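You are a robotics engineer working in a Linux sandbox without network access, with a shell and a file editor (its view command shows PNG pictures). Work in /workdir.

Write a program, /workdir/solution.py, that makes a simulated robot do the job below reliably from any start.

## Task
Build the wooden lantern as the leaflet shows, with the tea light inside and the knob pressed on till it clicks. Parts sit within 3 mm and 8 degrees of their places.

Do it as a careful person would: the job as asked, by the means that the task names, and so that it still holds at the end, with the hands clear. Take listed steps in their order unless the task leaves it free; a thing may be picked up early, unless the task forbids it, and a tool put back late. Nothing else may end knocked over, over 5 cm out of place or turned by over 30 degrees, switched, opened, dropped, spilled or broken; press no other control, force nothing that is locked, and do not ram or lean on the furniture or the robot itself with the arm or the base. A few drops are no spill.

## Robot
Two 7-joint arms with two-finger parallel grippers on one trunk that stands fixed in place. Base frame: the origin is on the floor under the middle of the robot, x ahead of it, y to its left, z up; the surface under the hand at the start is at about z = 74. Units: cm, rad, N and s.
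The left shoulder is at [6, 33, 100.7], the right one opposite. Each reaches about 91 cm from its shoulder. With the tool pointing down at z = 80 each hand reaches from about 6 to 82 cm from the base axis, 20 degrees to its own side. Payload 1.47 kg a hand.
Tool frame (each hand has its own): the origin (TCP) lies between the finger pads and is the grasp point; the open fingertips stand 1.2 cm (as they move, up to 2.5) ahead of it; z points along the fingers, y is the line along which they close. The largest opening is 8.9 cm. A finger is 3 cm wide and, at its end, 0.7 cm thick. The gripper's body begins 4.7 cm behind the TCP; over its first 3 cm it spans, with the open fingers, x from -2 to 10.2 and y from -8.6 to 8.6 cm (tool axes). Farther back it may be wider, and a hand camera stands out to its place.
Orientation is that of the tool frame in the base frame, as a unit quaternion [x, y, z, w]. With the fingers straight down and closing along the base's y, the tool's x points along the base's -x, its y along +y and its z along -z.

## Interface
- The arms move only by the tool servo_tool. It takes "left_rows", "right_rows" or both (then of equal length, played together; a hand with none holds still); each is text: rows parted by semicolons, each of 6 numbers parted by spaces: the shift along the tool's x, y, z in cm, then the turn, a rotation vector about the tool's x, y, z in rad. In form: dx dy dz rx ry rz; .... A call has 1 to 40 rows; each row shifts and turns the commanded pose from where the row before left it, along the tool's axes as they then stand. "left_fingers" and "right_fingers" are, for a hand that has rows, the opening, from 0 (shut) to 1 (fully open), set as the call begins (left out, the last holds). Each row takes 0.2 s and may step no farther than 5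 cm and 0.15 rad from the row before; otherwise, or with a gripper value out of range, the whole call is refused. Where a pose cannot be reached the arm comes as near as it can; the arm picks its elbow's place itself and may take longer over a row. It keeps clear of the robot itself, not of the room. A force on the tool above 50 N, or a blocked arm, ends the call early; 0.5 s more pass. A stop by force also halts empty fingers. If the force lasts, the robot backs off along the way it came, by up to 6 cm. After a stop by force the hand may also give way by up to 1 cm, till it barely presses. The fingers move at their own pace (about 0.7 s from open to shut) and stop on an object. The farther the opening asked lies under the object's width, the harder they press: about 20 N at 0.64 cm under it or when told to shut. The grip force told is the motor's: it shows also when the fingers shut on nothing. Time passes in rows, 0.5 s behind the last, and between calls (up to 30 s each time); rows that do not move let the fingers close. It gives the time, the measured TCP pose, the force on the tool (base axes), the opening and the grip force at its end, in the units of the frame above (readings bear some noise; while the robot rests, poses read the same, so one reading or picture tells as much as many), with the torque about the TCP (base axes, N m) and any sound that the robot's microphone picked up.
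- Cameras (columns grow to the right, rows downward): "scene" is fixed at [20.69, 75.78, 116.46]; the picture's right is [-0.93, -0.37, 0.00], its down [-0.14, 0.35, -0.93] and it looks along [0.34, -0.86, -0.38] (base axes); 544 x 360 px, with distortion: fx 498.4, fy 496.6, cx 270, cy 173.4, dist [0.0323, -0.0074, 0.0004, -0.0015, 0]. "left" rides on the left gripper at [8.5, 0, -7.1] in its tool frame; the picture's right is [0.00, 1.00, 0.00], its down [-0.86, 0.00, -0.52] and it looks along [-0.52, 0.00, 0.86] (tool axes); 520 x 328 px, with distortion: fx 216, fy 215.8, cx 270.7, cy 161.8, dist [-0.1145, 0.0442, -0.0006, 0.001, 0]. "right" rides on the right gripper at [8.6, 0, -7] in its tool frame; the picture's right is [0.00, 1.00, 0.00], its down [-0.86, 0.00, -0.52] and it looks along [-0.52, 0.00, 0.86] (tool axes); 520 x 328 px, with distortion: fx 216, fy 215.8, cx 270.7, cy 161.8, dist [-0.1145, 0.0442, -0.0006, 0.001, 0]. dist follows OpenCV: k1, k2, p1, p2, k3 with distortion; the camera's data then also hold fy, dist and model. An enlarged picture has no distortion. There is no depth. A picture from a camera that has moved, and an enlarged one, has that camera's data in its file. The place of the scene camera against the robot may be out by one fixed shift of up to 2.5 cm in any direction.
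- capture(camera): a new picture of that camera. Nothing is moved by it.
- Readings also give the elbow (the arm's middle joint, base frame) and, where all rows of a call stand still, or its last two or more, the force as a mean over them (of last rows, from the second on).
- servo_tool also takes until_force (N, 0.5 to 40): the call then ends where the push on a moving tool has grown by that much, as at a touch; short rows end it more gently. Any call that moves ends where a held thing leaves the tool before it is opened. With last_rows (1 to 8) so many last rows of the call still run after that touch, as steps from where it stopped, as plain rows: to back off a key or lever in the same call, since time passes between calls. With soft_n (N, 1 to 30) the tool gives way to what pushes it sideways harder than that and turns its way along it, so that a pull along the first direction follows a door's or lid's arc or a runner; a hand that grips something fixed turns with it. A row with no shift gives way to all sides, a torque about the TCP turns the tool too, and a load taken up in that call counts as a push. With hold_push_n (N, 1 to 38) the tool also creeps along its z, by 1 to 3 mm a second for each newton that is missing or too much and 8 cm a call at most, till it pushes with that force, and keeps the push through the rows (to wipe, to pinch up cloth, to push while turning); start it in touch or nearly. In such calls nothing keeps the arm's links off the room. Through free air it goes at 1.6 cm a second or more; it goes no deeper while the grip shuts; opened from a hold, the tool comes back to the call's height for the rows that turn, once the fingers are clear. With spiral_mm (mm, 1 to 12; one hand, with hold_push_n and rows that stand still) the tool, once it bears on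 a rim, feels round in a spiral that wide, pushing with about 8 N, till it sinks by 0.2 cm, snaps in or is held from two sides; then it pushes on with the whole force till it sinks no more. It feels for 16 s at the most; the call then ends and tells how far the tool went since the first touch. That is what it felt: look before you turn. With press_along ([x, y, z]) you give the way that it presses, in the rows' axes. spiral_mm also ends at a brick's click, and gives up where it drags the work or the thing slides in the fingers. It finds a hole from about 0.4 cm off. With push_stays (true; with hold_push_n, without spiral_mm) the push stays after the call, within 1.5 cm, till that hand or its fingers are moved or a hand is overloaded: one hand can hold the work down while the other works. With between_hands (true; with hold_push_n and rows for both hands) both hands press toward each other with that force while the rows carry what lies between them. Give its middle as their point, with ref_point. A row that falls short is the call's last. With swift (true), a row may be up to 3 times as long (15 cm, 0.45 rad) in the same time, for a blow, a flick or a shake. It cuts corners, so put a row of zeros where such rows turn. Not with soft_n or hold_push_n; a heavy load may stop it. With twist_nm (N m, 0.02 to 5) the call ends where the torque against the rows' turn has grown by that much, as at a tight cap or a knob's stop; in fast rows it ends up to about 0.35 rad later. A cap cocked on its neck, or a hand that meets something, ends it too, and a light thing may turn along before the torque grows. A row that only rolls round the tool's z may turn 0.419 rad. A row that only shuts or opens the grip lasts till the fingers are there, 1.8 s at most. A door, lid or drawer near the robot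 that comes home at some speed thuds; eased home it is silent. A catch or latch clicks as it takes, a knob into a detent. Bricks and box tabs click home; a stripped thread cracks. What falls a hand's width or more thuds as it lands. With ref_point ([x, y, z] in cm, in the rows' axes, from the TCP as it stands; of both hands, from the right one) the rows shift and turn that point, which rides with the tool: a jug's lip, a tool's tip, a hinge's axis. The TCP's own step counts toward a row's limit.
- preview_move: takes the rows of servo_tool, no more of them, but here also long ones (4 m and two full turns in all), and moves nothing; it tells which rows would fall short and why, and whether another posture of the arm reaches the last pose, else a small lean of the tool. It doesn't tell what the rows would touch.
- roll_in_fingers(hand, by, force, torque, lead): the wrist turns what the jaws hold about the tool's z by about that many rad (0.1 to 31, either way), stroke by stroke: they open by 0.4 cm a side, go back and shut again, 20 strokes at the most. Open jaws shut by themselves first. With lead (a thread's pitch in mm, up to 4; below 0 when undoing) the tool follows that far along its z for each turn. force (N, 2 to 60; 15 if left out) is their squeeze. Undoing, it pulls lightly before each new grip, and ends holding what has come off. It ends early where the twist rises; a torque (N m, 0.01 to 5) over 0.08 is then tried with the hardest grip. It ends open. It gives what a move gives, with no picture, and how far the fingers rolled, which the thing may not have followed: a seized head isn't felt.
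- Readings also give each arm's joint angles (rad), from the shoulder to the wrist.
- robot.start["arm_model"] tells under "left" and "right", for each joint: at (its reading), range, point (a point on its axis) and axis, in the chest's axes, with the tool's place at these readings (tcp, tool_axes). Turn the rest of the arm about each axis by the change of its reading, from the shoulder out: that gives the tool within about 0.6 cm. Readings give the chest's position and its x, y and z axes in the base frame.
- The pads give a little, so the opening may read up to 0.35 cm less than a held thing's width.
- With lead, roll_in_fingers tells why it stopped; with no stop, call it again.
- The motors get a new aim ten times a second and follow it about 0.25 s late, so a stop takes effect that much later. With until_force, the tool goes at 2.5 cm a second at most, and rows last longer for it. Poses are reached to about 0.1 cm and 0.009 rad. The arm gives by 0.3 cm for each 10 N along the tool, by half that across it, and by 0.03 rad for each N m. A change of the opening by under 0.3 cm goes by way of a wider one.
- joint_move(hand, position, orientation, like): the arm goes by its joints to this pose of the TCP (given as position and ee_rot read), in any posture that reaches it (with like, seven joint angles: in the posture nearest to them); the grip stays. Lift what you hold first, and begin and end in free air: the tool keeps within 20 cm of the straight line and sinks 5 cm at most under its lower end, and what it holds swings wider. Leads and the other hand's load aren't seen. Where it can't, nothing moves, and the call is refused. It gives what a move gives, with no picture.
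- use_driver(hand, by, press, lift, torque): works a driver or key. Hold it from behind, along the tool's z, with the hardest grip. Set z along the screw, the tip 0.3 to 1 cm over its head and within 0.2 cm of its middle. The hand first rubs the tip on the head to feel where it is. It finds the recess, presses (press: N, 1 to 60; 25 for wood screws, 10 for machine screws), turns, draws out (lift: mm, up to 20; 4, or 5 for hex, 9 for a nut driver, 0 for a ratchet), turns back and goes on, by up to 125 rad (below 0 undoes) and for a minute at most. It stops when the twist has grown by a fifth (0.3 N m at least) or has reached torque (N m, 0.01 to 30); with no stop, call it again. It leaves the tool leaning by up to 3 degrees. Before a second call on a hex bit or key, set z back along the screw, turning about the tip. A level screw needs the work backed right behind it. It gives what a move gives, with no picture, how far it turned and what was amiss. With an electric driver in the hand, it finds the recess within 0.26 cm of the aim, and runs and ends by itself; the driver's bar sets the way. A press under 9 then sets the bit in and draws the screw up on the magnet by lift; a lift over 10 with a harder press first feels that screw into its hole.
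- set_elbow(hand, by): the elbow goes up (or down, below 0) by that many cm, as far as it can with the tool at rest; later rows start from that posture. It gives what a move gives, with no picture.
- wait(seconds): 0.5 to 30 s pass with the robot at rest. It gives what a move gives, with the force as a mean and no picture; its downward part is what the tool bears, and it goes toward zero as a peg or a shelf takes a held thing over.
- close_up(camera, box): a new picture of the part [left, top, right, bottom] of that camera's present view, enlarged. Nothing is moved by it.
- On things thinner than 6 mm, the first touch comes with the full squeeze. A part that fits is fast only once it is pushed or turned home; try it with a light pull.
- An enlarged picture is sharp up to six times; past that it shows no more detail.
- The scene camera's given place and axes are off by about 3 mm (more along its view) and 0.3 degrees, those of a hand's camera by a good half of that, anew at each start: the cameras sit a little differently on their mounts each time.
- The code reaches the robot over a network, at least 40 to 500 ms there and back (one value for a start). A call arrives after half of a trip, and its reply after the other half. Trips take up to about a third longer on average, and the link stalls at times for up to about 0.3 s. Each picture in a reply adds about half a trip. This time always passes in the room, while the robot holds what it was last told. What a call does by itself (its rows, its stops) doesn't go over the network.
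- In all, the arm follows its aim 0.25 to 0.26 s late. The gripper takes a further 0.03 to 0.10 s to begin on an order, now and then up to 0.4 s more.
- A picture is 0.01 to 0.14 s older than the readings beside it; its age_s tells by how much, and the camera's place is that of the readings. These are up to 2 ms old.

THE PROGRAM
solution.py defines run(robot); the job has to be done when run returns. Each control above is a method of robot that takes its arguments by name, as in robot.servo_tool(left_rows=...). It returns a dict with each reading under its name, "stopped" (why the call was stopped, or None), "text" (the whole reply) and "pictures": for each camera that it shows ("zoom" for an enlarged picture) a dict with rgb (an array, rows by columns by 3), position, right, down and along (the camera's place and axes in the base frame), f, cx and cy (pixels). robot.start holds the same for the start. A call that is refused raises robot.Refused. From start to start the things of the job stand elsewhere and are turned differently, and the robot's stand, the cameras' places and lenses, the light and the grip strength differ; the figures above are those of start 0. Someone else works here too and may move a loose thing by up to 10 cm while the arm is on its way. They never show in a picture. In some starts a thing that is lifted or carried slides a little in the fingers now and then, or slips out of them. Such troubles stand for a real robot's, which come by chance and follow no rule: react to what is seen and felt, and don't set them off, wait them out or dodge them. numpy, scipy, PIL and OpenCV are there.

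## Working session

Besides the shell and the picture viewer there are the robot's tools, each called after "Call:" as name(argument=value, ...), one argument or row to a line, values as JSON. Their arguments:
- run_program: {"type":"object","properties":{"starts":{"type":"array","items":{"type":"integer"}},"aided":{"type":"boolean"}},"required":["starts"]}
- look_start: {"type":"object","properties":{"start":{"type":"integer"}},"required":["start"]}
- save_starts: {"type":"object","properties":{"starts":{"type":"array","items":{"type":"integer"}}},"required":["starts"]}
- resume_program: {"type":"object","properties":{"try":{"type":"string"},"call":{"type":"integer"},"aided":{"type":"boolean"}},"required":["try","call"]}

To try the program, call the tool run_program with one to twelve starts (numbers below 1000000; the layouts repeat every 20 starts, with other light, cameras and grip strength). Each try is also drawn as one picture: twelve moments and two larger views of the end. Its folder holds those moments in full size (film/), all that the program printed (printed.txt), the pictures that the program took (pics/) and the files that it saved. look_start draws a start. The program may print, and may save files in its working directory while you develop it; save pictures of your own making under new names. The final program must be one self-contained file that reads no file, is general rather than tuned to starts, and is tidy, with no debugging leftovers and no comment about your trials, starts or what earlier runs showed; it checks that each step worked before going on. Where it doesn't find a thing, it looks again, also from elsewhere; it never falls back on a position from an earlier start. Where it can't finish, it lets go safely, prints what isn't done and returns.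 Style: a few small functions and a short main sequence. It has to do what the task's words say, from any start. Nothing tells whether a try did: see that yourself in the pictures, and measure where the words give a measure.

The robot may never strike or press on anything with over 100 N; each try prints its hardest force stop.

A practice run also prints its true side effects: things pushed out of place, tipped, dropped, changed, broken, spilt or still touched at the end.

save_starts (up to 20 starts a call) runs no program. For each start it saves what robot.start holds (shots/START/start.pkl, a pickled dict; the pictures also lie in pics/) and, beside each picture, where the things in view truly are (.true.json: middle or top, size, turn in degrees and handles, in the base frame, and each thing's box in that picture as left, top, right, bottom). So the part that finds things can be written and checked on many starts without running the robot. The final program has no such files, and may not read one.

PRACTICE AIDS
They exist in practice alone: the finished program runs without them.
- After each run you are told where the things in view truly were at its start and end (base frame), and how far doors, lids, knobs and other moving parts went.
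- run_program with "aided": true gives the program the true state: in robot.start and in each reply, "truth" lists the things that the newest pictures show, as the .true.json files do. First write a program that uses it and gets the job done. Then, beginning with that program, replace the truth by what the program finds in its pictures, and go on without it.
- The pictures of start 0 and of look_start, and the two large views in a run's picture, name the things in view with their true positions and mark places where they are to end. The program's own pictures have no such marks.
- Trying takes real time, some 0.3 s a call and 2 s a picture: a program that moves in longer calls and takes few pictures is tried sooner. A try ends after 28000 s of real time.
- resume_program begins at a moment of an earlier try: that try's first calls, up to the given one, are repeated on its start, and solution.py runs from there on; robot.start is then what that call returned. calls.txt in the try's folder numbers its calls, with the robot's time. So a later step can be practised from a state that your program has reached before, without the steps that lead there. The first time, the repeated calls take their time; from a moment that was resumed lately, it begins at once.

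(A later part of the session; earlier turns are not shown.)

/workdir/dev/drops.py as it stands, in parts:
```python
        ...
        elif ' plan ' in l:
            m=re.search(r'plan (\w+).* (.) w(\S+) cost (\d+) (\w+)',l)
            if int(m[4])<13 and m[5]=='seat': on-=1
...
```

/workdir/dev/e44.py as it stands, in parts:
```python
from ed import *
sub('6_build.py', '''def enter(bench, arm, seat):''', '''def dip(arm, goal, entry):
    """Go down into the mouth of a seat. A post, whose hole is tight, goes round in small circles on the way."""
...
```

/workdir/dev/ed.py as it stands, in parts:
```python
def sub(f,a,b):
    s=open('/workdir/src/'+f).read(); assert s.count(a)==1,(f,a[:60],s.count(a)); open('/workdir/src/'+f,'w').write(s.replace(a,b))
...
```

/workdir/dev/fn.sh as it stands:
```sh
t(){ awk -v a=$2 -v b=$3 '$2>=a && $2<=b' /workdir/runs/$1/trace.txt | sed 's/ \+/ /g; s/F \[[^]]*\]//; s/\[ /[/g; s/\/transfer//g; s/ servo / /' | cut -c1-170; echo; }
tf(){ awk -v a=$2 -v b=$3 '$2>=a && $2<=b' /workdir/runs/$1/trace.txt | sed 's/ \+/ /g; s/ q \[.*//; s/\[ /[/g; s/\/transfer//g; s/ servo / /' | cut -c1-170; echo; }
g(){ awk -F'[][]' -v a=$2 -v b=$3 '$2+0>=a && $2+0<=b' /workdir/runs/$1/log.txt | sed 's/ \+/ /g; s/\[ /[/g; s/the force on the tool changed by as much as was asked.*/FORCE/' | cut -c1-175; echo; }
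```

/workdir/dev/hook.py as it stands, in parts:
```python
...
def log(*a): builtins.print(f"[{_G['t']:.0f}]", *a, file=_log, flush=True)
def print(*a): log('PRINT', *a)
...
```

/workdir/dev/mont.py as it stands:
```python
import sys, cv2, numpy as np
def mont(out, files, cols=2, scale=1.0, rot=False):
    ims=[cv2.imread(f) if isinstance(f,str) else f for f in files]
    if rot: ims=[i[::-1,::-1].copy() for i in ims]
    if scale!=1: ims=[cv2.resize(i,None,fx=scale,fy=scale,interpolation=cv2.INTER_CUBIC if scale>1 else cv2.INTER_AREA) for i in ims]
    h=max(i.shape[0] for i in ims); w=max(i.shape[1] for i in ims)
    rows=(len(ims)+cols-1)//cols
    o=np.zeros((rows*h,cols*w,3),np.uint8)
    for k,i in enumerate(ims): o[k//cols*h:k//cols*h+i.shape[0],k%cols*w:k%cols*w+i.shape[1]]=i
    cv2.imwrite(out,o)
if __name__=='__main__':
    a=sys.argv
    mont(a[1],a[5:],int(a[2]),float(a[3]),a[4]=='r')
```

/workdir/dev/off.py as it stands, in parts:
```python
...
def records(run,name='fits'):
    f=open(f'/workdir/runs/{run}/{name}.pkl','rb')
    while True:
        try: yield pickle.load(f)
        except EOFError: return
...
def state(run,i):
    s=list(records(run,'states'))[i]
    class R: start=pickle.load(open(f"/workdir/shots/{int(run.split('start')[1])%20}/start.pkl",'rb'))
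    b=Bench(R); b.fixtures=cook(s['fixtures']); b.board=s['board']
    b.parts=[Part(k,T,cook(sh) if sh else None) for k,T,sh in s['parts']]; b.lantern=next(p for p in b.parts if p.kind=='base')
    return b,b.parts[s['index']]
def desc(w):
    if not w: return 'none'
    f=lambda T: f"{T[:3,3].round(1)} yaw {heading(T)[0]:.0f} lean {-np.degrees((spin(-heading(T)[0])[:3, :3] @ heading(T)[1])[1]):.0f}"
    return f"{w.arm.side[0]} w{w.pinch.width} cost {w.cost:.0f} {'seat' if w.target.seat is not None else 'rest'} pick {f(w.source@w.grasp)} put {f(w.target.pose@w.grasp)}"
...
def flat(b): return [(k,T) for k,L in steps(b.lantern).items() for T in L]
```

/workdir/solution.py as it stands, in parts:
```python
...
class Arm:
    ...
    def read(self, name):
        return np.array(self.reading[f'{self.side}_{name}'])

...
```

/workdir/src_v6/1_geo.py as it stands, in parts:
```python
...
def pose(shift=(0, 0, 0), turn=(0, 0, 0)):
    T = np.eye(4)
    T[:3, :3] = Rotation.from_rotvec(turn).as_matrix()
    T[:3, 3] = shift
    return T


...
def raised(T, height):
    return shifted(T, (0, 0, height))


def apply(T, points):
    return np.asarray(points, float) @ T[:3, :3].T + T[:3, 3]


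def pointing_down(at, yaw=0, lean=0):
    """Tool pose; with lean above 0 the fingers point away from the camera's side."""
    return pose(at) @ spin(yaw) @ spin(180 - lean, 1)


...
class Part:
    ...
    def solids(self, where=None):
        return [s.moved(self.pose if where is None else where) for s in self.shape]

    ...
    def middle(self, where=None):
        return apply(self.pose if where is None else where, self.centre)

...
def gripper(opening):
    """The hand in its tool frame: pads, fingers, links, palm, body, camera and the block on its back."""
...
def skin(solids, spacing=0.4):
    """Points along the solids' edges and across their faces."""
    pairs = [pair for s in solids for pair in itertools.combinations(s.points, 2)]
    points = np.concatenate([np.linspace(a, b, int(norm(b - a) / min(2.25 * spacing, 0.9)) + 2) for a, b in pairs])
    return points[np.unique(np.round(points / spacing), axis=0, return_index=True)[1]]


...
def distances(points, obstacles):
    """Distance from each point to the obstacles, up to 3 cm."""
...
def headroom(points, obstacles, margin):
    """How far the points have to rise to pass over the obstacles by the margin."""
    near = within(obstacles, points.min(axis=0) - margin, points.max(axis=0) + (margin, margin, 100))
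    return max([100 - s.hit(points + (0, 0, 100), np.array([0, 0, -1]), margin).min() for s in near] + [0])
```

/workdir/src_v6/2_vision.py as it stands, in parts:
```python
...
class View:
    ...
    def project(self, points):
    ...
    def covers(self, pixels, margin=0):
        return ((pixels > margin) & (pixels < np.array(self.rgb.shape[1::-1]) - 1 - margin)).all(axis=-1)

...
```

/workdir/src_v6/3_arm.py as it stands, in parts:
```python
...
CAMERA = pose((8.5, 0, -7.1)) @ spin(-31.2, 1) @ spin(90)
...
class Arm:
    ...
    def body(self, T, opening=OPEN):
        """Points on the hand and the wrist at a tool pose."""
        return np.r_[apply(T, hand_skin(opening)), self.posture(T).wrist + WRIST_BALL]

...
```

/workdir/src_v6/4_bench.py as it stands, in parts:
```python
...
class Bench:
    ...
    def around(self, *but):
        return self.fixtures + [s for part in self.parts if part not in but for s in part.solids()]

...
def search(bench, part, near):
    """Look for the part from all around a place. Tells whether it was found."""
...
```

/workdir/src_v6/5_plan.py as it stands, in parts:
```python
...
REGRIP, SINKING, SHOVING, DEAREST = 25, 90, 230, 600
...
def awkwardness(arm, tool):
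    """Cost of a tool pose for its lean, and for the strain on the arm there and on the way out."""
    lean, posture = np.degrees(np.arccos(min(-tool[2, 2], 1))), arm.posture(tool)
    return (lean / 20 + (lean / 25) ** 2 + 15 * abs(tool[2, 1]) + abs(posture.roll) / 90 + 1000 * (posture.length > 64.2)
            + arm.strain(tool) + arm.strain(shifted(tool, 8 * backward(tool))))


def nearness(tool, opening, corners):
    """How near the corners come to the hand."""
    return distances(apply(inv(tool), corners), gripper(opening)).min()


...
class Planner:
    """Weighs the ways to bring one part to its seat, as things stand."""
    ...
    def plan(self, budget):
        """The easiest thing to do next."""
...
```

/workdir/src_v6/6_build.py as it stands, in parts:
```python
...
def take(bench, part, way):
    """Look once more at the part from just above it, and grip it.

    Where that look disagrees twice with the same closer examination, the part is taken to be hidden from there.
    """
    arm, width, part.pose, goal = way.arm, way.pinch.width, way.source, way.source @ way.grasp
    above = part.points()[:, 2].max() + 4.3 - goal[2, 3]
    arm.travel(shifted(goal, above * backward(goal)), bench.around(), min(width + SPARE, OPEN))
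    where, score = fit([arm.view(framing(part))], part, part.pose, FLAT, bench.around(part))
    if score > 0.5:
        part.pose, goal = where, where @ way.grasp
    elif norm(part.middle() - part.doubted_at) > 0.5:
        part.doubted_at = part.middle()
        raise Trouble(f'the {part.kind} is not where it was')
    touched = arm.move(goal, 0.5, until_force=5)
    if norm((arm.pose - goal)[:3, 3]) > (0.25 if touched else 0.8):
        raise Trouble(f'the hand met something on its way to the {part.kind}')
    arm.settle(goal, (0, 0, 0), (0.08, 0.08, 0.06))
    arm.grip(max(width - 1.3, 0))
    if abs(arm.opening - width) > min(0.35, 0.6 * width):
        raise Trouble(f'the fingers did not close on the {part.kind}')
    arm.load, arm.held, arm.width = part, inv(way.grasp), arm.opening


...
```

```bash
cd /workdir; cat src/5_plan.py; cat dev/hook.py
```

```text
# ---------------------------------------------------------------- choosing grasps

# A pinch is a frame in the part, closed along its y; sides shift the pads across it. Turn is the step of the part's
# symmetry, floor the lowest that the fingers may reach on the upright part, entry how deep the part goes into its
# seat, releases are the heights over the seat at which it may be let go, and press is the force that seats it.
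Pinch = collections.namedtuple('Pinch', 'frame width cost')
Handling = collections.namedtuple('Handling', 'pinches turn floor entry press sides releases', defaults=[(0,), (0,)])
HANDLING = {
    'tea light': Handling([Pinch(pose((0, 0, 1.35)), 3.8, 0)], 20, 0.95, RECESS, 2),
    'post': Handling([Pinch(pose((0, 0, z)), 1.8, cost) for z, cost in ((8.9, 0), (7.1, 6), (5.2, 12))],
                     90, 0, TENON, 7, (0, -0.8, 0.8)),
    'panel': Handling([Pinch(pose((0, 0, 9.15)), 0.4, 0)]
                      + [Pinch(pose((x, 0, z)), 0.4, 10) for x in (-2.6, 2.6) for z in (1.2, 5.2, 9.15)]
                      + [Pinch(pose((0, 0, z)) @ spin(90), 7.3, cost) for z, cost in ((9.2, 8), (7.4, 9), (5.2, 12), (1.5, 15))],
                      180, 0, POST, 3, (0, -0.8, 0.8), (0, 3, 4.5)),
    'frame': Handling([Pinch(pose((0, y, 0.6)), 3.0, 0) for y in (-4.3, 4.3)]
                      + [Pinch(pose((0, 4.8, 0.6)) @ spin(90, 0), FRAME, 20)], 90, 0.18, TENON, 7),
    'roof': Handling([Pinch(pose((0, 0, 4.55)), 3.0, 0)]
                     + [Pinch(pose((0, 5.2, 1.4)) @ spin(turn, 0), 1.35, 40) for turn in (90, -90)], 90, 3.8, EAVE, 4),
    'knob': Handling([Pinch(pose((0, 0, 1.4)), 2.48, 0)], 20, 0.25, 1.0, 32),
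}
# The attitudes in which a part may be set down. From a slanting one it sinks flat as the fingers leave.
UPRIGHT, LYING, SLANTING = np.eye(4), [spin(90, 1), spin(-90, 1)], spin(45, 0)
RESTS = {'tea light': [UPRIGHT, spin(180, 1)] + LYING, 'knob': [UPRIGHT, spin(180, 1)] + LYING, 'post': LYING,
         'panel': [spin(90, 0), spin(-90, 0)] + [SLANTING @ spin(angle, 1) for angle in range(0, 360, 90)],
         'frame': [UPRIGHT, SLANTING], 'roof': [UPRIGHT, SLANTING]}
SPARE, DEPTH, STEEPEST = 2.0, 1.3, 0.42
REGRIP, SINKING, SHOVING, DEAREST = 25, 90, 230, 600
PADS = np.array(list(itertools.product(np.linspace(-1.8, 1.8, 15), (-1, 1), np.linspace(-4.5, 0, 16))))
SHOVE = Pinch(None, 0, 0)
Target = collections.namedtuple('Target', 'cost pose floor seat')
Plan = collections.namedtuple('Plan', 'cost arm pinch grasp source target')
Choice = collections.namedtuple('Choice', 'cost ways')


def symmetries(part):
    """Turns after which the part is as before."""
    ends = (0, 180) if part.kind in REVERSIBLE else (0,)
    return [part.tipped(spin(yaw) @ spin(end, 1)) for end in ends for yaw in range(0, 360, HANDLING[part.kind].turn)]


def slants(where):
    return abs(where[2, :3]).max() < 0.9


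def backward(tool):
    """The way out from a grasp that keeps the part between the open fingers, for 1 cm of height."""
    way = (0, 0, 1) - tool[2, 1] * tool[:3, 1]
    return way / way[2]


def kept_above(floor, where, grasp, width):
    """The grasp, drawn back as far as the fingers need to stay above the floor with the part at that pose."""
    tool = where @ grasp
    lowest = tool[2] @ (0, 0, fingertip(width), 1) - abs(tool[2, :2]) @ (1.55, width / 2 + 0.75)
    return shifted(grasp, max(floor - lowest, 0) * backward(tool) @ where[:3, :3])


def looseness(pinch, grasp):
    """Cost of a grasp whose pads cover the pinch only with their rim."""
    x, _, z = (pinch.frame[:3, 3] - grasp[:3, 3]) @ grasp[:3, :3]
    outside = max(abs(x) - 1.55, z - fingertip(pinch.width))
    return 25 * max(outside + 0.5, 0) ** 2 + 1000 * (outside > 0.12)


def awkwardness(arm, tool):
    """Cost of a tool pose for its lean, and for the strain on the arm there and on the way out."""
    lean, posture = np.degrees(np.arccos(min(-tool[2, 2], 1))), arm.posture(tool)
    return (lean / 20 + (lean / 25) ** 2 + 15 * abs(tool[2, 1]) + abs(posture.roll) / 90 + 1000 * (posture.length > 64.2)
            + arm.strain(tool) + arm.strain(shifted(tool, 8 * backward(tool))))


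def nearness(tool, opening, corners):
    """How near the corners come to the hand."""
    return distances(apply(inv(tool), corners), gripper(opening)).min()


def crowding(arm, tool, width, obstacles, own):
    """Cost of how near the hand comes to other things, and its palm to the part's own points, on the way to a pose."""
    opening = min(width + SPARE, OPEN)
    points, way = arm.body(tool, opening), backward(tool)
    ahead = (points - tool[:3, 3]) @ tool[:3, 2]
    shut = apply(tool, [(1.55 * x, y * width / 2, fingertip(width)) for x, y in CORNERS])
    between = np.concatenate([apply(tool, PADS * (1, max(width / 2 + gap, 0), 1) + (0, 0, fingertip(width)))
                              for gap in (-0.3, 0.2, 0.45, 0.7)])
    tips, corners = np.r_[points[ahead > -1], shut], np.concatenate([s.points for s in obstacles])
    body = distances(points[ahead <= -1], obstacles).min()
    gaps = [distances(tips, obstacles).min(), distances(tips + way, obstacles).min(), body, body,
            distances(points + 5 * way, obstacles).min(), nearness(tool, opening, np.r_[corners, corners - 2 * way]),
            distances(apply(inv(tool), np.r_[own, own - 4 * way]), gripper(opening)[6:]).min()]
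    cost = np.maximum((0, 0.8, 0.6, 2, 2, 0.35, 0.7) - np.array(gaps), 0) ** 2 @ (3000, 30, 500, 8, 10, 1200, 400)
    return cost + 500 * (distances(between, [s for s in obstacles if s.colour not in ('', 'wood')]).min() < -0.05)


def cheapest(options, complete, limit):
    """The option that costs least once it is completed, or None. Completing never lowers an option's cost."""
    best = None
    for option in sorted(options, key=lambda option: option.cost):
        if option.cost < limit and (option := complete(option, limit)) and option.cost < limit:
            best, limit = option, option.cost
    return best


class Planner:
    """Weighs the ways to bring one part to its seat, as things stand."""

    def __init__(self, bench, part, seat):
        self.bench, self.part, self.handling = bench, part, HANDLING[part.kind]
        self.obstacles, self.skin, self.known = bench.around(part), skin(part.shape, 1.0), {}
        self.seats = []
        for yaw, short in itertools.product(range(0, 360, self.handling.turn), self.handling.releases):
            where = raised(bench.lantern.pose @ seat @ spin(yaw), short)
            self.seats.append(Target(3 * short, where, where[2, 3] + self.handling.floor, seat @ spin(yaw)))

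    def risk(self, way, where):
        """Cost of crowding, and of having failed before, with the part at that pose."""
        tool = where @ way.grasp
        key = (way.arm, way.pinch.width, tool.round(2).tobytes())
            apart = [norm(screw(inv(T) @ tool) / (3, 3, 3, 0.4, 0.4, 0.4)) for arm, T in self.part.failures if arm is way.arm]
            self.known[key] = (crowding(way.arm, tool, way.pinch.width, self.obstacles, apply(where, self.skin))
                               + 80 * np.exp(-np.square(apart)).sum())

    def at_source(self, way, limit):
        return way._replace(cost=way.cost + self.risk(way, way.source))

    def holds(self, where, pinches, sides):
        """For each grasp, the ways to take the part with it from where it lies."""
        floor = max(self.part.points(where)[:, 2].min(), TABLE)
        sources = [where @ T for T in symmetries(self.part)]
        for arm, pinch, lean, side in itertools.product(self.bench.arms, pinches, np.arange(-180, 180, 7.5), sides):
            plain = pinch.frame @ pointing_down((0, 0, 0), 0, lean) @ pose((side, 0, DEPTH - fingertip(pinch.width)))
            grasps = [(T, kept_above(floor, T, plain, pinch.width)) for T in sources if (T @ plain)[2, 2] < -STEEPEST]
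            cost = pinch.cost + 8 * abs(side) + 3 * (arm is not self.bench.arm)
            ways = [Plan(cost + awkwardness(arm, T @ grasp), arm, pinch, grasp, T, None)
                    for T, grasp in grasps if looseness(pinch, grasp) < 100]
            if ways:
                yield Choice(min(way.cost for way in ways), ways)

    def easiest(self, where, targets, pinches, sides=(0,), onward=lambda target: 0):
        """The plan that costs least, all told, to bring the part from that pose to one of the targets."""
        def at_target(way, limit):
            cost = way.cost + awkwardness(way.arm, way.target.pose @ way.grasp)
            cost += self.risk(way, way.target.pose) if cost < limit else 0
            return way._replace(cost=cost + (onward(way.target) if cost < limit else 0))

        def complete(choice, limit):
            ends = [t for t in targets if (t.pose @ choice.ways[0].grasp)[2, 2] < -STEEPEST]
            way = ends and cheapest(choice.ways, self.at_source, limit - min(t.cost for t in ends))
            grasps = [(t, kept_above(t.floor, t.pose, way.grasp, way.pinch.width)) for t in ends if way]
            return cheapest([way._replace(cost=way.cost + t.cost + looseness(way.pinch, grasp), grasp=grasp, target=t)
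                             for t, grasp in grasps], at_target, limit)

        return cheapest(self.holds(where, pinches, sides), complete, DEAREST)

    def direct(self, where, pinches, sides=(0,)):
        """The easiest plan straight to the seat. A round part goes in better once it has been stood upright."""
        tilt = np.degrees(np.arccos(np.clip(where[2, 2], -1, 1))) * (self.part.kind in ROUND)
        return self.easiest(where, [t._replace(cost=t.cost + tilt) for t in self.seats], pinches, sides)

    def free_places(self):
        """Places on the board with room around them, some way apart."""
        things = self.obstacles + [square('', [(5.8, 0), (5.8, 18)]).moved(self.bench.lantern.pose)]
        spots = apply(self.bench.board, list(itertools.product(range(-10, 11, 2), range(-31, 32, 2), [0])))
        low, high = (np.min([s.distance(spots + (0, 0, z)) for s in things if s.high[2] > spots[0, 2] + z], axis=0)
                     for z in (0.5, 5))
        room, places = 2 * np.minimum(low, 8) + np.minimum(high, 14), []
        while len(places) < 7 and room.max() > 0:
            places.append(pose(spots[room.argmax()]))
            room[norm(spots - spots[room.argmax()], axis=1) < 9] = 0
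        return places

    def rests(self):
        """Targets on the board from which the part could be taken anew."""
        kind, targets = self.part.kind, []
        for place, yaw, attitude in itertools.product(self.free_places(), range(0, 360, 45), RESTS[kind]):
            turn, gap = spin(yaw) @ attitude, 0.7 if kind in ('panel', 'knob') else 0.15
            where = place @ pose((*-self.part.middle(turn)[:2], gap - self.part.points(turn)[:, 2].min())) @ turn
            if distances(apply(raised(where, 0.7 - gap), self.skin), self.obstacles).min() > 0.6:
                floor = place[2, 3] + 0.1 + self.handling.floor * (attitude is UPRIGHT)
                targets.append(Target(REGRIP * (1 + self.part.moves) + SINKING * slants(turn), where, floor, None))
        return targets

    def detour(self):
        """The easiest plan to set the part down, counting what is then left to do."""
        outlook = {}

        def onward(rest):
            if slants(rest.pose):
                return 0
            where = raised(rest.pose, self.bench.board[2, 3] - self.part.points(rest.pose)[:, 2].min())
            key = np.r_[self.part.middle(where), where[:3, 2]].round(1).tobytes()
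            if key not in outlook:
                outlook[key] = self.direct(where, [pinch for pinch in self.handling.pinches if pinch.cost < 9])
            return outlook[key].cost if outlook[key] else SHOVING - 50

        return self.easiest(self.part.pose, self.rests(), self.handling.pinches, self.handling.sides, onward)

    def refuge(self, way):
        """The pose in which the part is best set down on the board, held as it is."""
        ends = [t._replace(cost=t.cost + awkwardness(way.arm, t.pose @ way.grasp))
                for t in self.rests() if (t.pose @ way.grasp)[2, 2] < -STEEPEST]
        best = cheapest(ends, lambda t, limit: t._replace(cost=t.cost + self.risk(way, t.pose)), DEAREST)
        return best.pose if best else way.source

    def ways_out(self):
        """Shifts along the bench that take the part into nothing, the most promising first."""
        points, ends = apply(self.part.pose, self.skin), []
        things = [s for s in self.obstacles if s.high[2] > points[:, 2].min() + 0.4]
        for yaw, length in itertools.product(range(0, 360, 15), (5, 10)):
            shift = (self.bench.board @ spin(yaw))[:3, 0] * length
            gaps = [distances(points + share * shift, things).min() for share in np.linspace(0, 1, 7)]
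            beyond = np.maximum(abs(apply(inv(self.bench.board), self.part.middle() + shift)[:2]) - (11, 32), 0).sum()
            if min(gaps) > min(gaps[0], 0) - 0.3:
                ends.append(Target(length + 2 * beyond - 3 * gaps[-1], shifted(self.part.pose, shift), 0, None))
        return sorted(ends, key=lambda end: end.cost)[:10]

    def pushers(self, end):
        """Ways to set the fingers down behind the part so that they take it along to that end."""
        where, shift = self.part.pose, (end.pose - self.part.pose)[:3, 3]
        points, ahead = apply(where, self.skin) - self.part.middle(), shift / norm(shift)
        for aside, yaw, lean in itertools.product((0, -1.5, 1.5), range(0, 360, 90), (0, 20, -20)):
            spot = self.part.middle() + ahead * ((points @ ahead).min() - 2.6) + aside * np.cross(ahead, (0, 0, 1))
            tool = pointing_down((*spot[:2], TABLE), np.degrees(np.arctan2(ahead[1], ahead[0])) + yaw, lean)
            tool = shifted(tool, -fingertip(SPARE) * tool[:3, 2])
            sweep = np.array([apply(tool, hand_skin(SPARE)) + share * shift for share in np.linspace(0, 1, 6)])
            height = headroom(sweep.reshape(-1, 3), self.obstacles, 0.05)
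            if distances(sweep[0] + (0, 0, height + 0.1) + 2 * ahead, self.part.solids()).min() < 0:
                tool = raised(tool, height)
                for arm in self.bench.arms:
                    cost = SHOVING + end.cost + 4 * abs(aside) + awkwardness(arm, tool) + awkwardness(arm, shifted(tool, shift))
                    yield Plan(cost, arm, SHOVE, inv(where) @ tool, where, end)

    def shove(self):
        """The easiest plan to push the part to where it can be gripped."""
        def at_both_ends(way, limit):
            return way._replace(cost=way.cost + self.risk(way, way.source) + self.risk(way, way.target.pose))

        def gripped(way, limit):
            ways = [w for choice in self.holds(way.target.pose, self.handling.pinches, (0,)) for w in choice.ways]
            grip = cheapest(ways, self.at_source, SHOVING)
            return way._replace(cost=way.cost + (grip.cost if grip else SHOVING) / 2)

        pushes = [cheapest(self.pushers(end), at_both_ends, DEAREST) for end in self.ways_out()]
        return cheapest(filter(None, pushes), gripped, DEAREST)

    def plan(self, budget):
        """The easiest thing to do next."""
        best = self.direct(self.part.pose, self.handling.pinches, self.handling.sides)
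        for other, least in ((self.detour, REGRIP + 30), (self.shove, SHOVING)):
            if least < min(budget, best.cost if best else budget):
                best = min(filter(None, (best, other())), key=lambda way: way.cost, default=None)
        if not best or best.cost > budget:
            raise Stuck(f'the {self.part.kind} is hard to take where it lies')
        return best


# ======== dev hooks
import builtins, pickle, time, traceback, sys
np.set_printoptions(precision=2, suppress=True, linewidth=200)
_trace = open('trace.txt', 'w'); _log = open('log.txt', 'w'); _G = dict(t=0, truth={}, n=0, t0=time.time())
def log(*a): builtins.print(f"[{_G['t']:.0f}]", *a, file=_log, flush=True)
def print(*a): log('PRINT', *a)
class _Robot:
    def __init__(s, r): s.r = r; s.start = r.start; s.Refused = r.Refused
    def __getattr__(s, name):
        def call(**k):
            try: r = getattr(s.r, name)(**k)
            except s.Refused as e: log('  REFUSED', name, str(e)[:300]); raise
            _G['n'] += 1; _G['t'] = r.get('time_s', _G['t'])
            if r.get('truth'): _G['truth'] = r['truth']
            f = sys._getframe(1); names = []
            while f and len(names) < 3:
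                if f.f_code.co_name not in ('call', 'play', 'move', 'glide', '_play'): names.append(f.f_code.co_name)
                f = f.f_back
            h = k.get('hand') or ('left' if 'left_rows' in k else 'right' if 'right_rows' in k else None)
            if r.get('stopped'): log('  stop', _G['n'], '/'.join(names), r[h + '_position'], r[h + '_wrist_force'], r['stopped'][:150])
            if h: builtins.print(_G['n'], _G['t'], name[:5], h[0], '/'.join(names), r[h + '_position'], 'F', r[h + '_wrist_force'], 'w', r[h + '_gripper_width'], r[h + '_grip_force'], 'q', np.array(r[h + '_joint angles']), 'e', np.array(r[h + '_elbow']).round(), file=_trace, flush=True)
            if r.get('heard'): log('  SOUND', r['heard'], _G['n'], '/'.join(names))
            return r
        return call
_fits = open('fits.pkl', 'wb')
def _dump(v):
    p = dict(v.picture); p['rgb'] = cv2.imencode('.jpg', p['rgb'], [1, 95, cv2.IMWRITE_JPEG_SAMPLING_FACTOR, cv2.IMWRITE_JPEG_SAMPLING_FACTOR_444])[1]
    return dict(side=v.arm.side, picture=p, tool=v.arm.pose, hand=_raw(v.hand), mount=v.arm.mount_error)
def _raw(ss): return [(s.colour, s.points.astype(np.float32), s.planes.astype(np.float32)) for s in ss]
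def _near(part, where):
    T = [t for t in _G['truth'] if part.kind in t['name'] and 'centre' in t]
    if not T: return T, ''
    c = apply(where, part.centre); t = min(T, key=lambda t: norm(c - t['centre']))
    return T, f"err {c - t['centre']} tyaw {t['yaw']} ttilt {t['tilt']}"
_fit = fit; _pend = []
def _flush():
    if not _pend: return
    name, n, views, part, guess, slack, others, a, k, where, score = max(_pend, key=lambda p: p[-1] + 0.08 * (p is _pend[0] and p[0] == 'take_aim'))
    first = _pend[0]; d = np.r_[part.middle(where) - part.middle(first[4]), screw(where @ inv(first[4]))[3:]]; _G['f'] = _G.get('f', -1) + 1; T, e = _near(part, where)
    log(f" fit#{_G['f']} call {n} {name} {part.kind.split()[0]} {views[-1].arm.side[0]} s={score:.2f} d={d[:3]} {np.degrees(d[3:]).round(1)} at {part.middle(where)} tilt {np.degrees(np.arccos(np.clip(where[2, 2], -1, 1))):.0f} {e}" + (f' of {len(_pend)} first {first[-1]:.2f}' if len(_pend) > 1 else ''))
    pickle.dump(dict(name=name, kind=part.kind, views=[_dump(v) for v in views], shape=_raw(part.shape), guess=first[4], slack=slack, others=_raw(others), where=where, truth=T, a=a, k=k), _fits); _fits.flush(); _pend.clear()
def fit(views, part, guess, slack, others, *a, **k):
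    if _pend and (_pend[0][2] is not views or _pend[0][3] is not part): _flush()
    where, score = _fit(views, part, guess, slack, others, *a, **k); f = sys._getframe(1)
    while f.f_code.co_name[0] == '<' or f.f_code.co_name == 'best_fit': f = f.f_back
    _pend.append((f.f_code.co_name, _G['n'], views, part, guess, slack, others, a, k, where, score))
    return where, score
_call = Arm.call
def _armcall(self, *a, **k): _flush(); return _call(self, *a, **k)
_armcall.__code__ = _armcall.__code__.replace(co_name='call'); Arm.call = _armcall
_identify = identify
def identify(views, part, others, near):
    t = time.process_time(); w, s = _identify(views, part, others, near); _flush()
    log(f'identify {part.kind} near {np.array(near)} s={s:.2f} at {part.middle(w)} z {w[:3, 2]} {_near(part, w)[1]} cpu {time.process_time() - t:.0f}'); return w, s
_transfer = transfer
def transfer(planner, w):
    bench, part = planner.bench, planner.part
    _flush(); _G['bench'] = bench
    if w:
        f = lambda T: f"{T[:3, 3].round().astype(int)} yaw {heading(T)[0]:.0f} lean {-np.degrees((spin(-heading(T)[0])[:3, :3] @ heading(T)[1])[1]):.0f} {np.round(w.arm.posture(T)[1:]).astype(int)}"
        log(f"plan {part.kind} {w.arm.side[0]} w{w.pinch.width} cost {w.cost:.0f} {'seat' if w.target.seat is not None else 'rest'} pick {f(w.source @ w.grasp)} put {f(w.target.pose @ w.grasp)} call {_G['n']}")
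    pickle.dump(dict(n=_G['n'], fixtures=_raw(bench.fixtures), board=bench.board, parts=[(p.kind, p.pose, _raw(p.shape) if p is bench.lantern else None) for p in bench.parts], index=bench.parts.index(part), mounts=[a.mount_error for a in bench.arms]), _states); _states.flush()
    return _transfer(planner, w)
_states = open('states.pkl', 'wb')
_go_over = go_over
def go_over(bench):
    n, u = len(bench.built), bench.upset; _go_over(bench); _flush()
    if u and not bench.upset: log('go_over', n, '->', len(bench.built))
_calibrate = calibrate
def calibrate(arm, *a):
    r = _calibrate(arm, *a); log('calibrate', arm.side, r[0][:3, 3], round(r[1], 2), screw(arm.mount_error) * [1, 1, 1, 57, 57, 57]); return r
_run = run
def run(robot):
    try: _run(_Robot(robot))
    except Exception: _flush(); log(traceback.format_exc()[-900:]); builtins.print(traceback.format_exc()[-200:])
    _flush(); log('end real', round(time.time() - _G['t0']), 'cpu', round(time.process_time()))
```

```bash
cd /workdir; cat dev/t19.py dev/off.py; . dev/fn.sh; ls runs | tail -12; g 026_start64 1760 1960; tf 026_start64 1795 1825
```

```text
# cost breakdown of the knob's first move in a run
from off import *
import re
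def knobstate(run):
    L=open(f'/workdir/runs/{run}/log.txt').read()
    S=list(records(run,'states')); i=[k for k,s in enumerate(S) if s['parts'][s['index']][0]=='knob'][0]
    return state(run,i)
def gapsof(arm,tool,width,obstacles,own):
    opening = min(width + SPARE, OPEN)
    points, way = arm.body(tool, opening), backward(tool)
    ahead = (points - tool[:3, 3]) @ tool[:3, 2]
    shut = apply(tool, [(1.55 * x, y * width / 2, fingertip(width)) for x, y in CORNERS])
    tips, corners = np.r_[points[ahead > -1], shut], np.concatenate([s.points for s in obstacles])
    body = distances(points[ahead <= -1], obstacles).min()
    return np.array([distances(tips, obstacles).min(), distances(tips + way, obstacles).min(), body, distances(points + 5 * way, obstacles).min(), nearness(tool, opening, np.r_[corners, corners - 2 * way]),distances(apply(inv(tool), np.r_[own, own - 4 * way]), gripper(opening)[6:]).min()])
if __name__=='__main__':
  for run in sys.argv[1:]:
    b,p=knobstate(run); seat=steps(b.lantern)[-1][1]; P=Planner(b,p,seat)
    print(run,p.middle(),p.pose[:3,2],[ (s.colour,s.low,s.high) for s in b.fixtures if s.colour=='white'])
    w=P.detour(); print(desc(w))
    if w:
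        for T in (w.source,w.target.pose):
            t=T@w.grasp; print('  awk',round(awkwardness(w.arm,t)),'risk',round(P.risk(w,T)),gapsof(w.arm,t,w.pinch.width,P.obstacles,apply(T,P.skin)),'loose',round(looseness(w.pinch,w.grasp)),np.round(w.arm.posture(t)[1:]))
import sys, pickle, glob, numpy as np, cv2, time
sys.path.insert(0,'/workdir/dev')
from mont import mont
for f in sorted(glob.glob('/workdir/src/[0-9]_*.py')): exec(compile(open(f).read(),f,'exec'))
np.set_printoptions(precision=2,suppress=True,linewidth=170)
class FakeArm:
    def __init__(s,side): s.side=side; s.mount_error=np.eye(4)
def cook(raw): return [Solid(c,p,pl.astype(float)) for c,p,pl in raw]
def mkview(d):
    a=FakeArm(d['side']); a.pose,a.opening,a.mount_error=d['tool'],5,d['mount']
    p=dict(d['picture']); p['rgb']=cv2.imdecode(p['rgb'],1); v=View(a,p); v.hand=cook(d['hand']); return v
def records(run,name='fits'):
    f=open(f'/workdir/runs/{run}/{name}.pkl','rb')
    while True:
        try: yield pickle.load(f)
        except EOFError: return
def rec(run,i):
    for j,r in enumerate(records(run)):
        if j==i: return unpack(r)
def unpack(r):
    r['views']=[mkview(v) for v in r['views']]; r['part']=Part(r['kind'],r['guess'],cook(r['shape'])); r['others']=cook(r['others']); return r
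def draw(view,solids,others=(),span=0.1,k=1):
    im=np.ascontiguousarray(view.picture['rgb'][:,:,::-1]); im=cv2.resize(im,None,fx=k,fy=k)
    p,n,f,h=find_edges(view,solids,list(others),span); e=view.project(p)
    for a,b,c,m in zip(e,f,h,n):
        ok=c and abs((a-b)@m)<1+view.f/800
        cv2.circle(im,tuple(((a+.5)*k*16-8).astype(int)),24,(0,255,0) if ok else (0,255,255) if c else (0,0,255),-1,cv2.LINE_AA,4)
    return im
def state(run,i):
    s=list(records(run,'states'))[i]
    class R: start=pickle.load(open(f"/workdir/shots/{int(run.split('start')[1])%20}/start.pkl",'rb'))
    b=Bench(R); b.fixtures=cook(s['fixtures']); b.board=s['board']
    b.parts=[Part(k,T,cook(sh) if sh else None) for k,T,sh in s['parts']]; b.lantern=next(p for p in b.parts if p.kind=='base')
    return b,b.parts[s['index']]
def desc(w):
    if not w: return 'none'
    f=lambda T: f"{T[:3,3].round(1)} yaw {heading(T)[0]:.0f} lean {-np.degrees((spin(-heading(T)[0])[:3, :3] @ heading(T)[1])[1]):.0f}"
    return f"{w.arm.side[0]} w{w.pinch.width} cost {w.cost:.0f} {'seat' if w.target.seat is not None else 'rest'} pick {f(w.source@w.grasp)} put {f(w.target.pose@w.grasp)}"
def case(c):
    s=c['s']
    class R: start=pickle.load(open(f"/workdir/shots/{int(c['run'].split('start')[1])%20}/start.pkl",'rb'))
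    b=Bench(R); b.fixtures=cook(s['fixtures']); b.board=s['board']
    b.parts=[Part(k,T,cook(sh) if sh else None) for k,T,sh in s['parts']]; b.lantern=next(p for p in b.parts if p.kind=='base')
    p=b.parts[s['index']]; p.pose=c['where']; p.pose=p.pose if b.on_lantern(p) else settled(p,b.fixtures); st=flat(b); seat=[T for k,T in st[13-len(b.parts):] if k==p.kind]
    return b,p,(seat or [T for k,T in st if k==p.kind])[0]

def flat(b): return [(k,T) for k,L in steps(b.lantern).items() for T in L]
024_start55
024_start57
025_start49
025_start55
026_start50
026_start53
026_start56
026_start58
026_start59
026_start61
026_start62
026_start64
[1775] fit#167 call 820 examine knob r s=1.00 d=[-0.02 0. -0. ] [-0.8 0.6 2.3] at [39.99 -4.42 76.13] tilt 89 err [-0.01 -0.02 0.03] tyaw -166.0 ttilt 90 of 20 first 1.00
[1791] fit#168 call 825 refit_lantern base r s=0.95 d=[-0. -0.01 0.01] [-0.1 0. 0. ] at [47.86 2.06 75.79] tilt 0 err [0.06 0.06 -0.01] tyaw -74.0 ttilt 0
[1791] plan knob r w2.48 cost 165 rest pick [40 -5 78] yaw 104 lean 37 [35 26 48 40 -53] put [52 -29 78] yaw 270 lean -52 [44 -16 44 66 145] call 825
[1818] stop 827 travel/take/transfer [40.35, -5.5, 89.85] [-0.5, -0.7, 1.0] stopped in row 18 (right hand): FORCE
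[1821] PRINT Trying again: the right arm was stopped on its way: stopped in row 18 (right hand): FORCE
[1840] fit#169 call 835 examine knob r s=1.00 d=[0.01 0. 0.02] [-0.8 0.8 -0. ] at [40. -4.42 76.16] tilt 89 err [-0. -0.02 0.06] tyaw -166.0 ttilt 90 of 20 first 1.00
[1854] fit#170 call 840 refit_lantern base r s=0.96 d=[0.02 0.02 0.01] [-0.2 0.1 0.3] at [47.88 2.07 75.79] tilt 0 err [0.08 0.07 -0.01] tyaw -74.0 ttilt 0
[1854] plan knob l w2.48 cost 161 rest pick [40 -5 78] yaw 104 lean 37 [59 -54 10 92 -18] put [37 -26 78] yaw 45 lean -52 [58 -48 47 65 -121] call 840
[1888] stop 844 travel/take/transfer [40.3, -5.49, 89.85] [-0.6, 0.8, 1.0] stopped in row 20 (left hand): FORCE
[1891] PRINT Trying again: the left arm was stopped on its way: stopped in row 20 (left hand): FORCE
[1898] fit#171 call 852 examine knob l s=0.87 d=[-0.14 -0.08 0.06] [-0.4 1.9 0.6] at [39.86 -4.5 76.2 ] tilt 90 err [-0.14 -0.1 0.1 ] tyaw -166.0 ttilt 90 of 20 first 0.87
[1911] fit#172 call 857 refit_lantern base l s=0.91 d=[-0.12 -0.13 0.02] [-0.2 0.1 0.1] at [47.75 1.94 75.8 ] tilt 0 err [-0.05 -0.06 -0. ] tyaw -74.0 ttilt 0
[1911] plan knob r w2.48 cost 163 rest pick [40 -6 78] yaw -75 lean -52 [36 18 58 55 143] put [53 -29 78] yaw 135 lean 38 [52 -5 18 77 -28] call 857
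[1948] fit#173 call 862 take knob r s=1.00 d=[0.14 0.05 0. ] [0. 0. -0.5] at [39.99 -4.45 76.14] tilt 90 err [-0.01 -0.05 0.04] tyaw -166.0 ttilt 90

826 1814.0 r cross/travel/take [40.27, -5.46, 97.4] F [-0.7, 0.2, 0.4] w 4.46 0.0
827 1818.3 r travel/take [40.35, -5.5, 89.85] F [-0.5, -0.7, 1.0] w 4.46 0.1
828 1819.4 r grip/let_go [40.26, -5.53, 89.86] F [0.2, -0.4, -0.4] w 5.71 0.0
829 1821.3 r let_go [40.23, -5.49, 94.89] F [0.3, -0.1, -0.4] w 5.71 0.1
```

```bash
cd /workdir/dev; cat > t41.py <<'E'
from off import *
run='026_start64'
S=list(records(run,'states')); i=[k for k,s in enumerate(S) if s['n']==825][0]
b,p=state(run,i)
arm=b.arms[0]
for z in (92,90.5,89.85,88,86,84):
    T=pointing_down((40.3,-5.5,z),104,37)
    G=gripper(4.46)
    out=[]
    for k,s in enumerate(G):
        pts=apply(T,skin([s],0.5)); d=distances(pts,b.around(p)); out.append(d.min())
    print(z,np.array(out), nearness(T,4.46,np.concatenate([s.points for s in b.around(p)])))
print([(s.colour,s.low,s.high) for s in b.lantern.solids()][-4:])
print([(q.kind,q.middle()) for q in b.parts])
print([(s.colour,s.low,s.high) for s in b.fixtures])
E
python3 t41.py
```

```text
92 [3.   3.   3.   1.12 1.41 3.   3.   3.   3.   3.  ] 0.9844338868564411
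90.5 [3.   3.   3.   0.65 0.32 2.78 3.   3.   3.   3.  ] 0.429121051689044
89.85 [ 3.    3.    3.    0.6  -0.08  2.24  3.    3.    3.    3.  ] 0.24053158707953104
88 [ 3.    3.    3.    0.54 -0.15  0.94  3.    3.    3.    3.  ] -0.048978775617876114
86 [ 3.    3.    3.    0.62 -0.02 -0.14  2.26  3.    3.    3.  ] -0.5659822151310765
84 [ 3.    3.    3.    0.85  0.55 -0.1   0.9   3.    3.    3.  ] -0.15420560442885756
[('blue', array([41.27, -4.51, 88.33]), array([54.45,  8.67, 91.24])), ('blue', array([46.  ,  0.22, 91.23]), array([49.73,  3.95, 92.79])), ('wood', array([44.44, -1.34, 87.58]), array([51.28,  5.5 , 88.34])), ('wood', array([47.46,  1.68, 92.79]), array([48.26,  2.49, 93.79]))]
[('base', array([47.86,  2.07, 84.34])), ('knob', array([39.99, -4.42, 76.14]))]
[('', array([ 15., -80.,  65.]), array([120.,  80.,  74.])), ('wood', array([42.46, 16.02, 74.89]), array([57.7 , 25.88, 76.31])), ('wood', array([40.55, 31.14, 74.9 ]), array([59.57, 34.81, 76.11])), ('', array([ 31.04, -32.6 ,  73.99]), array([61.3 , 39.51, 74.92])), ('white', array([ 62.72, -23.69,  74.  ]), array([ 82.59,  18.58, 100.5 ]))]
```

```bash
cd /workdir/dev; cat t40.py; cat ent.py | head -30; cat sum.py
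```

```text
from off import *
from multiprocessing import Pool
def one(a):
    run,n=a; S=list(records(run,'states')); i=[s['n'] for s in S].index(n)
    b,p=state(run,i); st=flat(b); out=[]
    for seat in [T for k,T in st if k==p.kind][-1:]:
        t=time.process_time(); P=Planner(b,p,seat)
        try: w=P.plan(DEAREST)
        except Stuck: w=None
        out.append(f"{run} {n} {p.kind} {p.middle()} z{p.pose[:3,2]} {desc(w)} cpu {time.process_time()-t:.0f}")
        if w and w.pinch is not SHOVE: out.append(f"   refuge {p.middle(P.refuge(w))} {P.refuge(w)[:3,2]}")
        out.append('   others '+' '.join(f"{q.middle()} n{q.pose[:3,1]}" for q in b.parts if q.kind=='panel' and q is not p))
    return '\n'.join(out)
with Pool(2) as P:
    for o in P.imap(one,[('023_start45',432),('023_start45',451),('023_start44',446),('023_start44',668)]): print(o)
import sys,re,collections
S=collections.defaultdict(list)
for r in sys.argv[1:]:
    cur=None
    for l in open(r+'/log.txt'):
        m=re.search(r'plan (\w+).* w([\d.]+) cost \d+ (seat|rest) .* put \[(.*?)\] yaw \S+ lean (\S+)',l)
        if m: cur=[r[-2:],l.split(']')[0][1:],m[2],int(m[5]),0,0,int(m[4].split()[0])]; S[m[1]].append(cur)
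        if cur and ' take_aim base' in l: cur[4]+=1
        if cur and 'does not go into' in l: cur[5]=1
for k,L in S.items():
    L=[c for c in L if c[4]]
    print(k,len(L),sorted(collections.Counter(c[4] for c in L).items()))
    print('    ',' '.join(f'{c[0]}@{c[1]}:w{c[2]},l{c[3]},x{c[6]},n{c[4]}{"F"*c[5]}' for c in L if c[4]>2))
import sys,re,glob,numpy as np
for d in sys.argv[1:]:
    print('==',d.split('/')[-1])
    for l in open(d+'/log.txt'):
        l=l.rstrip(); show=False
        m=re.search(r'call \d+ (\w+) (\w+) . s=([\d.]+) d=\[(.*?)\] \[(.*?)\]',l)
        if m:
            sc=float(m[3]); dd=np.array(m[4].split(),float); rr=np.array(m[5].split(),float)
            if m[1] in('find_rack','identify') or (m[1]=='examine' and m[2]=='base'): continue
            show=sc<0.62 or (m[1] in('take_aim','take') and (abs(dd).max()>(0.45 if m[2]=='base' else 0.25) or abs(rr).max()>2.5)) or (m[1]=='examine' and abs(dd).max()>1.5)
        elif 'plan ' in l: show=float(re.search(r'cost ([\d.]+)',l)[1])>30
        elif 'calibrate' in l: show=float(re.search(r'\] ([\d.]+) \[',l)[1])<0.7
        elif l.startswith('['): show=not re.search('snap',l) and not re.search(r'stop \d+ (enter|press_home|lower)',l)
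        elif 'rror' in l or 'Trouble' in l: show=True
        if show: print(re.sub(r' +',' ',l).replace('[ ','[').replace('; the commanded pose',' |').split(' |')[0].replace('the force on the tool changed by as much as was asked','FORCE').replace('stopped in row','row')[:185])
```

```bash
cd /workdir/dev; cat > e.py <<'E'
from ed import *
sub('6_build.py',"""    if score > 0.5:
        lantern.pose = where
        return
    hover""","""    if score > 0.5:
        lantern.pose = where if views[0].covers(views[0].project(lantern.middle())) else lantern.pose
        return
    hover""")
sub('5_plan.py',"""    return cost + 500 * (distances(between, [s for s in obstacles if s.colour not in ('', 'wood')]).min() < -0.05)
""","""    straddles = distances(between, [s for s in obstacles if s.colour not in ('', 'wood')]).min() < -0.05
    return cost + 500 * straddles + 300 * (headroom(points + 4 * way, obstacles, 0.1) > 0)
""")
sub('5_plan.py',"""def nearness(tool, opening, corners):""","""def blindness(tool):
    \"\"\"Cost of a tool pose at a seat for its camera looking over the base rather than down on it.\"\"\"
    return 40 * max((tool @ CAMERA)[2, 2] + 0.55, 0)


def nearness(tool, opening, corners):""")
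sub('5_plan.py',"""            cost = way.cost + awkwardness(way.arm, way.target.pose @ way.grasp)
""","""            tool = way.target.pose @ way.grasp
            cost = way.cost + awkwardness(way.arm, tool) + blindness(tool) * (way.target.seat is not None)
""")
E
python3 e.py
cat > t42.py <<'E'
import sys,re
from off import *
from multiprocessing import Pool
def one(a):
    run,i,line=a
    b,p=state(run,i); st=flat(b)
    m=re.search(r'put \[(.*?)\]',line); put=np.array(m[1].split(),float)
    seats=[T for k,T in st if k==p.kind]
    seat=min(seats,key=lambda T: norm((b.lantern.pose@T)[:2,3]-put[:2])) if ' seat ' in line else seats[-1]
    t=time.process_time(); P=Planner(b,p,seat)
    try: w=P.plan(DEAREST)
    except Stuck: w=None
    old=float(re.search(r'cost (\d+)',line)[1])
    flag=not w or abs(w.cost-old)>12
    return (f"{run} {re.sub(' +',' ',line.strip())[:130]}\n      -> {desc(w)} cpu {time.process_time()-t:.0f}") if flag else ''
jobs=[]
for run in sys.argv[1:]:
    L=[l for l in open(f'/workdir/runs/{run}/log.txt') if '] plan ' in l]
    jobs+=[(run,i,l) for i,l in enumerate(L) if ' seat ' in l or 'knob' in l]
print(len(jobs))
with Pool(2) as P:
    for o in P.imap(one,jobs):
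        if o: print(o,flush=True)
E
time OMP_NUM_THREADS=1 timeout 560 python3 t42.py 026_start64 026_start50 026_start53 026_start56
```

```text
74
026_start64 [1791] plan knob r w2.48 cost 165 rest pick [40 -5 78] yaw 104 lean 37 [ 35 26 48 40 -53] put [ 52 -29 78] yaw 270 lean -52 [ 44 -
      -> r w0 cost 243 rest pick [37.6 -0.7 77.8] yaw 0 lean 20 put [37.6 -5.7 77.8] yaw 0 lean 20 cpu 27
026_start64 [1854] plan knob l w2.48 cost 161 rest pick [40 -5 78] yaw 104 lean 37 [ 59 -54 10 92 -18] put [ 37 -26 78] yaw 45 lean -52 [ 58 -
      -> r w0 cost 243 rest pick [37.6 -0.7 77.8] yaw 0 lean 20 put [37.6 -5.7 77.8] yaw 0 lean 20 cpu 27
026_start64 [1911] plan knob r w2.48 cost 163 rest pick [40 -6 78] yaw -75 lean -52 [ 36 18 58 55 143] put [ 53 -29 78] yaw 135 lean 38 [ 52 -
      -> r w0 cost 243 rest pick [37.5 -0.7 77.8] yaw 0 lean 20 put [37.5 -5.7 77.8] yaw 0 lean 20 cpu 28
026_start50 [103] plan knob r w2.48 cost 33 rest pick [75 0 78] yaw 202 lean -22 [61 26 2 33 -6] put [ 70 -28 78] yaw 180 lean -22 [48 5 3 14 
      -> r w2.48 cost 4 seat pick [75.3  0.4 78. ] yaw 202 lean -22 put [64.6  3.2 95.9] yaw 220 lean -23 cpu 0
026_start56 [1338] plan knob r w2.48 cost 66 rest pick [ 47 -22 78] yaw 180 lean 30 [48 11 5 71 -8] put [ 56 -32 78] yaw 270 lean -60 [ 49 -21
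      -> r w2.48 cost 40 rest pick [ 47.1 -22.5  77.8] yaw 180 lean 30 put [ 56.1 -32.1  77.9] yaw 270 lean -60 cpu 12
real	2m29.180s
user	4m52.098s
sys	0m0.147s
```

```bash
cd /workdir/dev; cat > t41.py <<'E'
from off import *
run='026_start64'
S=list(records(run,'states')); i=[k for k,s in enumerate(S) if s['n']==857][0]
b,p=state(run,i)
arm=b.arms[0]
for yaw,lean,at in ((104,37,(40.3,-5.5,77.8)),(-75,-52,(40.3,-5.8,77.6))):
  for z in (0,4,6,8,10,12,14):
    T=raised(pointing_down(at,yaw,lean),z)
    G=gripper(4.46)
    print(z,np.array([distances(apply(T,skin([s],0.5)),b.around(p)).min() for s in G]), round(nearness(T,4.46,np.concatenate([s.points for s in b.around(p)])),2))
  print([headroom(arm.body(pointing_down(at,yaw,lean),4.48)+(0,0,4),b.around(p),m) for m in (0.1,0,-0.1,-0.2)])
E
python3 t41.py; . ./fn.sh; tf 026_start64 1911 1960
```

```text
0 [ 0.1   1.07  3.    0.1  -0.21  0.06  1.2   1.42  0.39  1.82] 0.11
4 [3.   3.   3.   1.13 0.45 0.07 0.8  2.01 3.   2.46] 0.8
6 [ 3.    3.    3.    0.94  0.45 -0.07  0.67  3.    3.    3.  ] -0.1
8 [ 3.    3.    3.    0.54 -0.06 -0.3   2.11  3.    3.    3.  ] -0.72
10 [ 3.    3.    3.    0.49 -0.16  0.77  3.    3.    3.    3.  ] -0.12
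12 [ 3.    3.    3.    0.51 -0.15  2.13  3.    3.    3.    3.  ] 0.27
14 [3.   3.   3.   0.92 1.18 3.   3.   3.   3.   3.  ] 0.9
[np.float64(8.502786954302536), np.float64(8.402786083088984), np.float64(8.302785211875431), np.float64(7.396498720351829)]
0 [ 0.04 -0.12  0.47  0.04  0.97  2.32  2.65  3.    1.04  2.66] 0.01
4 [1.26 0.56 0.48 3.   3.   3.   2.32 3.   1.61 3.  ] 1.23
6 [1.23 0.57 0.49 3.   3.   3.   1.95 3.   3.   3.  ] 0.93
8 [ 0.65  0.25 -0.2   3.    3.    3.    2.45  3.    3.    3.  ] 0.06
10 [ 0.57 -0.13  0.84  3.    3.    3.    3.    3.    3.    3.  ] -0.05
12 [ 0.61 -0.08  1.93  3.    3.    3.    3.    3.    3.    3.  ] 0.15
14 [0.93 1.14 2.95 3.   3.   3.   3.   3.   3.   3.  ] 1.12
[np.float64(8.607545760757631), np.float64(8.497002254272644), np.float64(7.831209176984416), 0]
856 1911.2 l cross/travel/look [48.68, 2.1, 101.63] F [-0.8, -0.3, -1.0] w 8.82 0.2
858 1931.8 l rise/park/use [48.68, 2.15, 104.95] F [0.5, -0.2, 0.4] w 8.82 0.1
859 1934.4 joint l swing/park/use [33.95, 40.09, 110.02] F [-0.2, -0.4, 0.0] w 8.82 0.0
860 1940.6 r cross/travel/take [40.13, -5.79, 97.73] F [0.4, -0.5, -0.1] w 4.48 0.1
861 1947.7 r travel/take [40.25, -5.97, 81.67] F [0.1, 0.8, -1.1] w 4.48 0.2
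863 1950.5 r take [40.34, -5.91, 77.65] F [0.3, -0.3, 0.7] w 4.48 0.1
864 1951.3 r settle/take [40.33, -5.89, 77.68] F [-0.4, -0.3, 0.3] w 4.48 0.1
865 1952.2 r settle/take [40.28, -5.77, 77.55] F [-1.0, -0.9, 0.3] w 4.48 0.1
866 1953.1 r settle/take [40.31, -5.79, 77.64] F [-0.2, 0.1, 0.4] w 4.48 0.0
867 1953.9 r settle/take [40.28, -5.69, 77.64] F [0.3, -0.3, -0.1] w 4.48 0.0
868 1955.0 r grip/take [40.29, -5.68, 77.65] F [0.7, -0.3, 0.4] w 2.43 28.2
869 1957.0 r lift [40.28, -5.68, 79.72] F [-0.2, -0.7, -0.4] w 2.43 27.8
```

```bash
cd /workdir/dev; cat > e.py <<'E'
from ed import *
sub('5_plan.py',"obstacles, 0.1) > 0)","obstacles, 0) > 0)")
E
python3 e.py; cd ..; ./mk.sh; awk 'length>120{print FILENAME": "FNR": "length}' src/*.py; python3 -m pyflakes solution.py 2>&1 | head; python3 - <<'E'
import ast,re
s=open('/workdir/solution.py').read()
t=ast.parse(s)
names=[]
for n in ast.walk(t):
    if isinstance(n,(ast.FunctionDef,ast.ClassDef)): names.append(n.name)
for n in t.body:
    if isinstance(n,ast.Assign):
        names+=[x.id for tt in n.targets for x in ast.walk(tt) if isinstance(x,ast.Name)]
    if isinstance(n,(ast.Import,ast.ImportFrom)): names+=[(a.asname or a.name) for a in n.names]
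for n in names:
    if len(re.findall(r'\b'+n+r'\b',s))<2: print('unused',n)
E
```

```text
src/1_geo.py: 138: 122
src/3_arm.py: 57: 124
src/4_bench.py: 117: 121
src/4_bench.py: 218: 121
src/5_plan.py: 16: 129
src/5_plan.py: 71: 121
src/5_plan.py: 128: 126
src/5_plan.py: 241: 128
src/6_build.py: 248: 122
python3.13: No module named pyflakes
unused run
```

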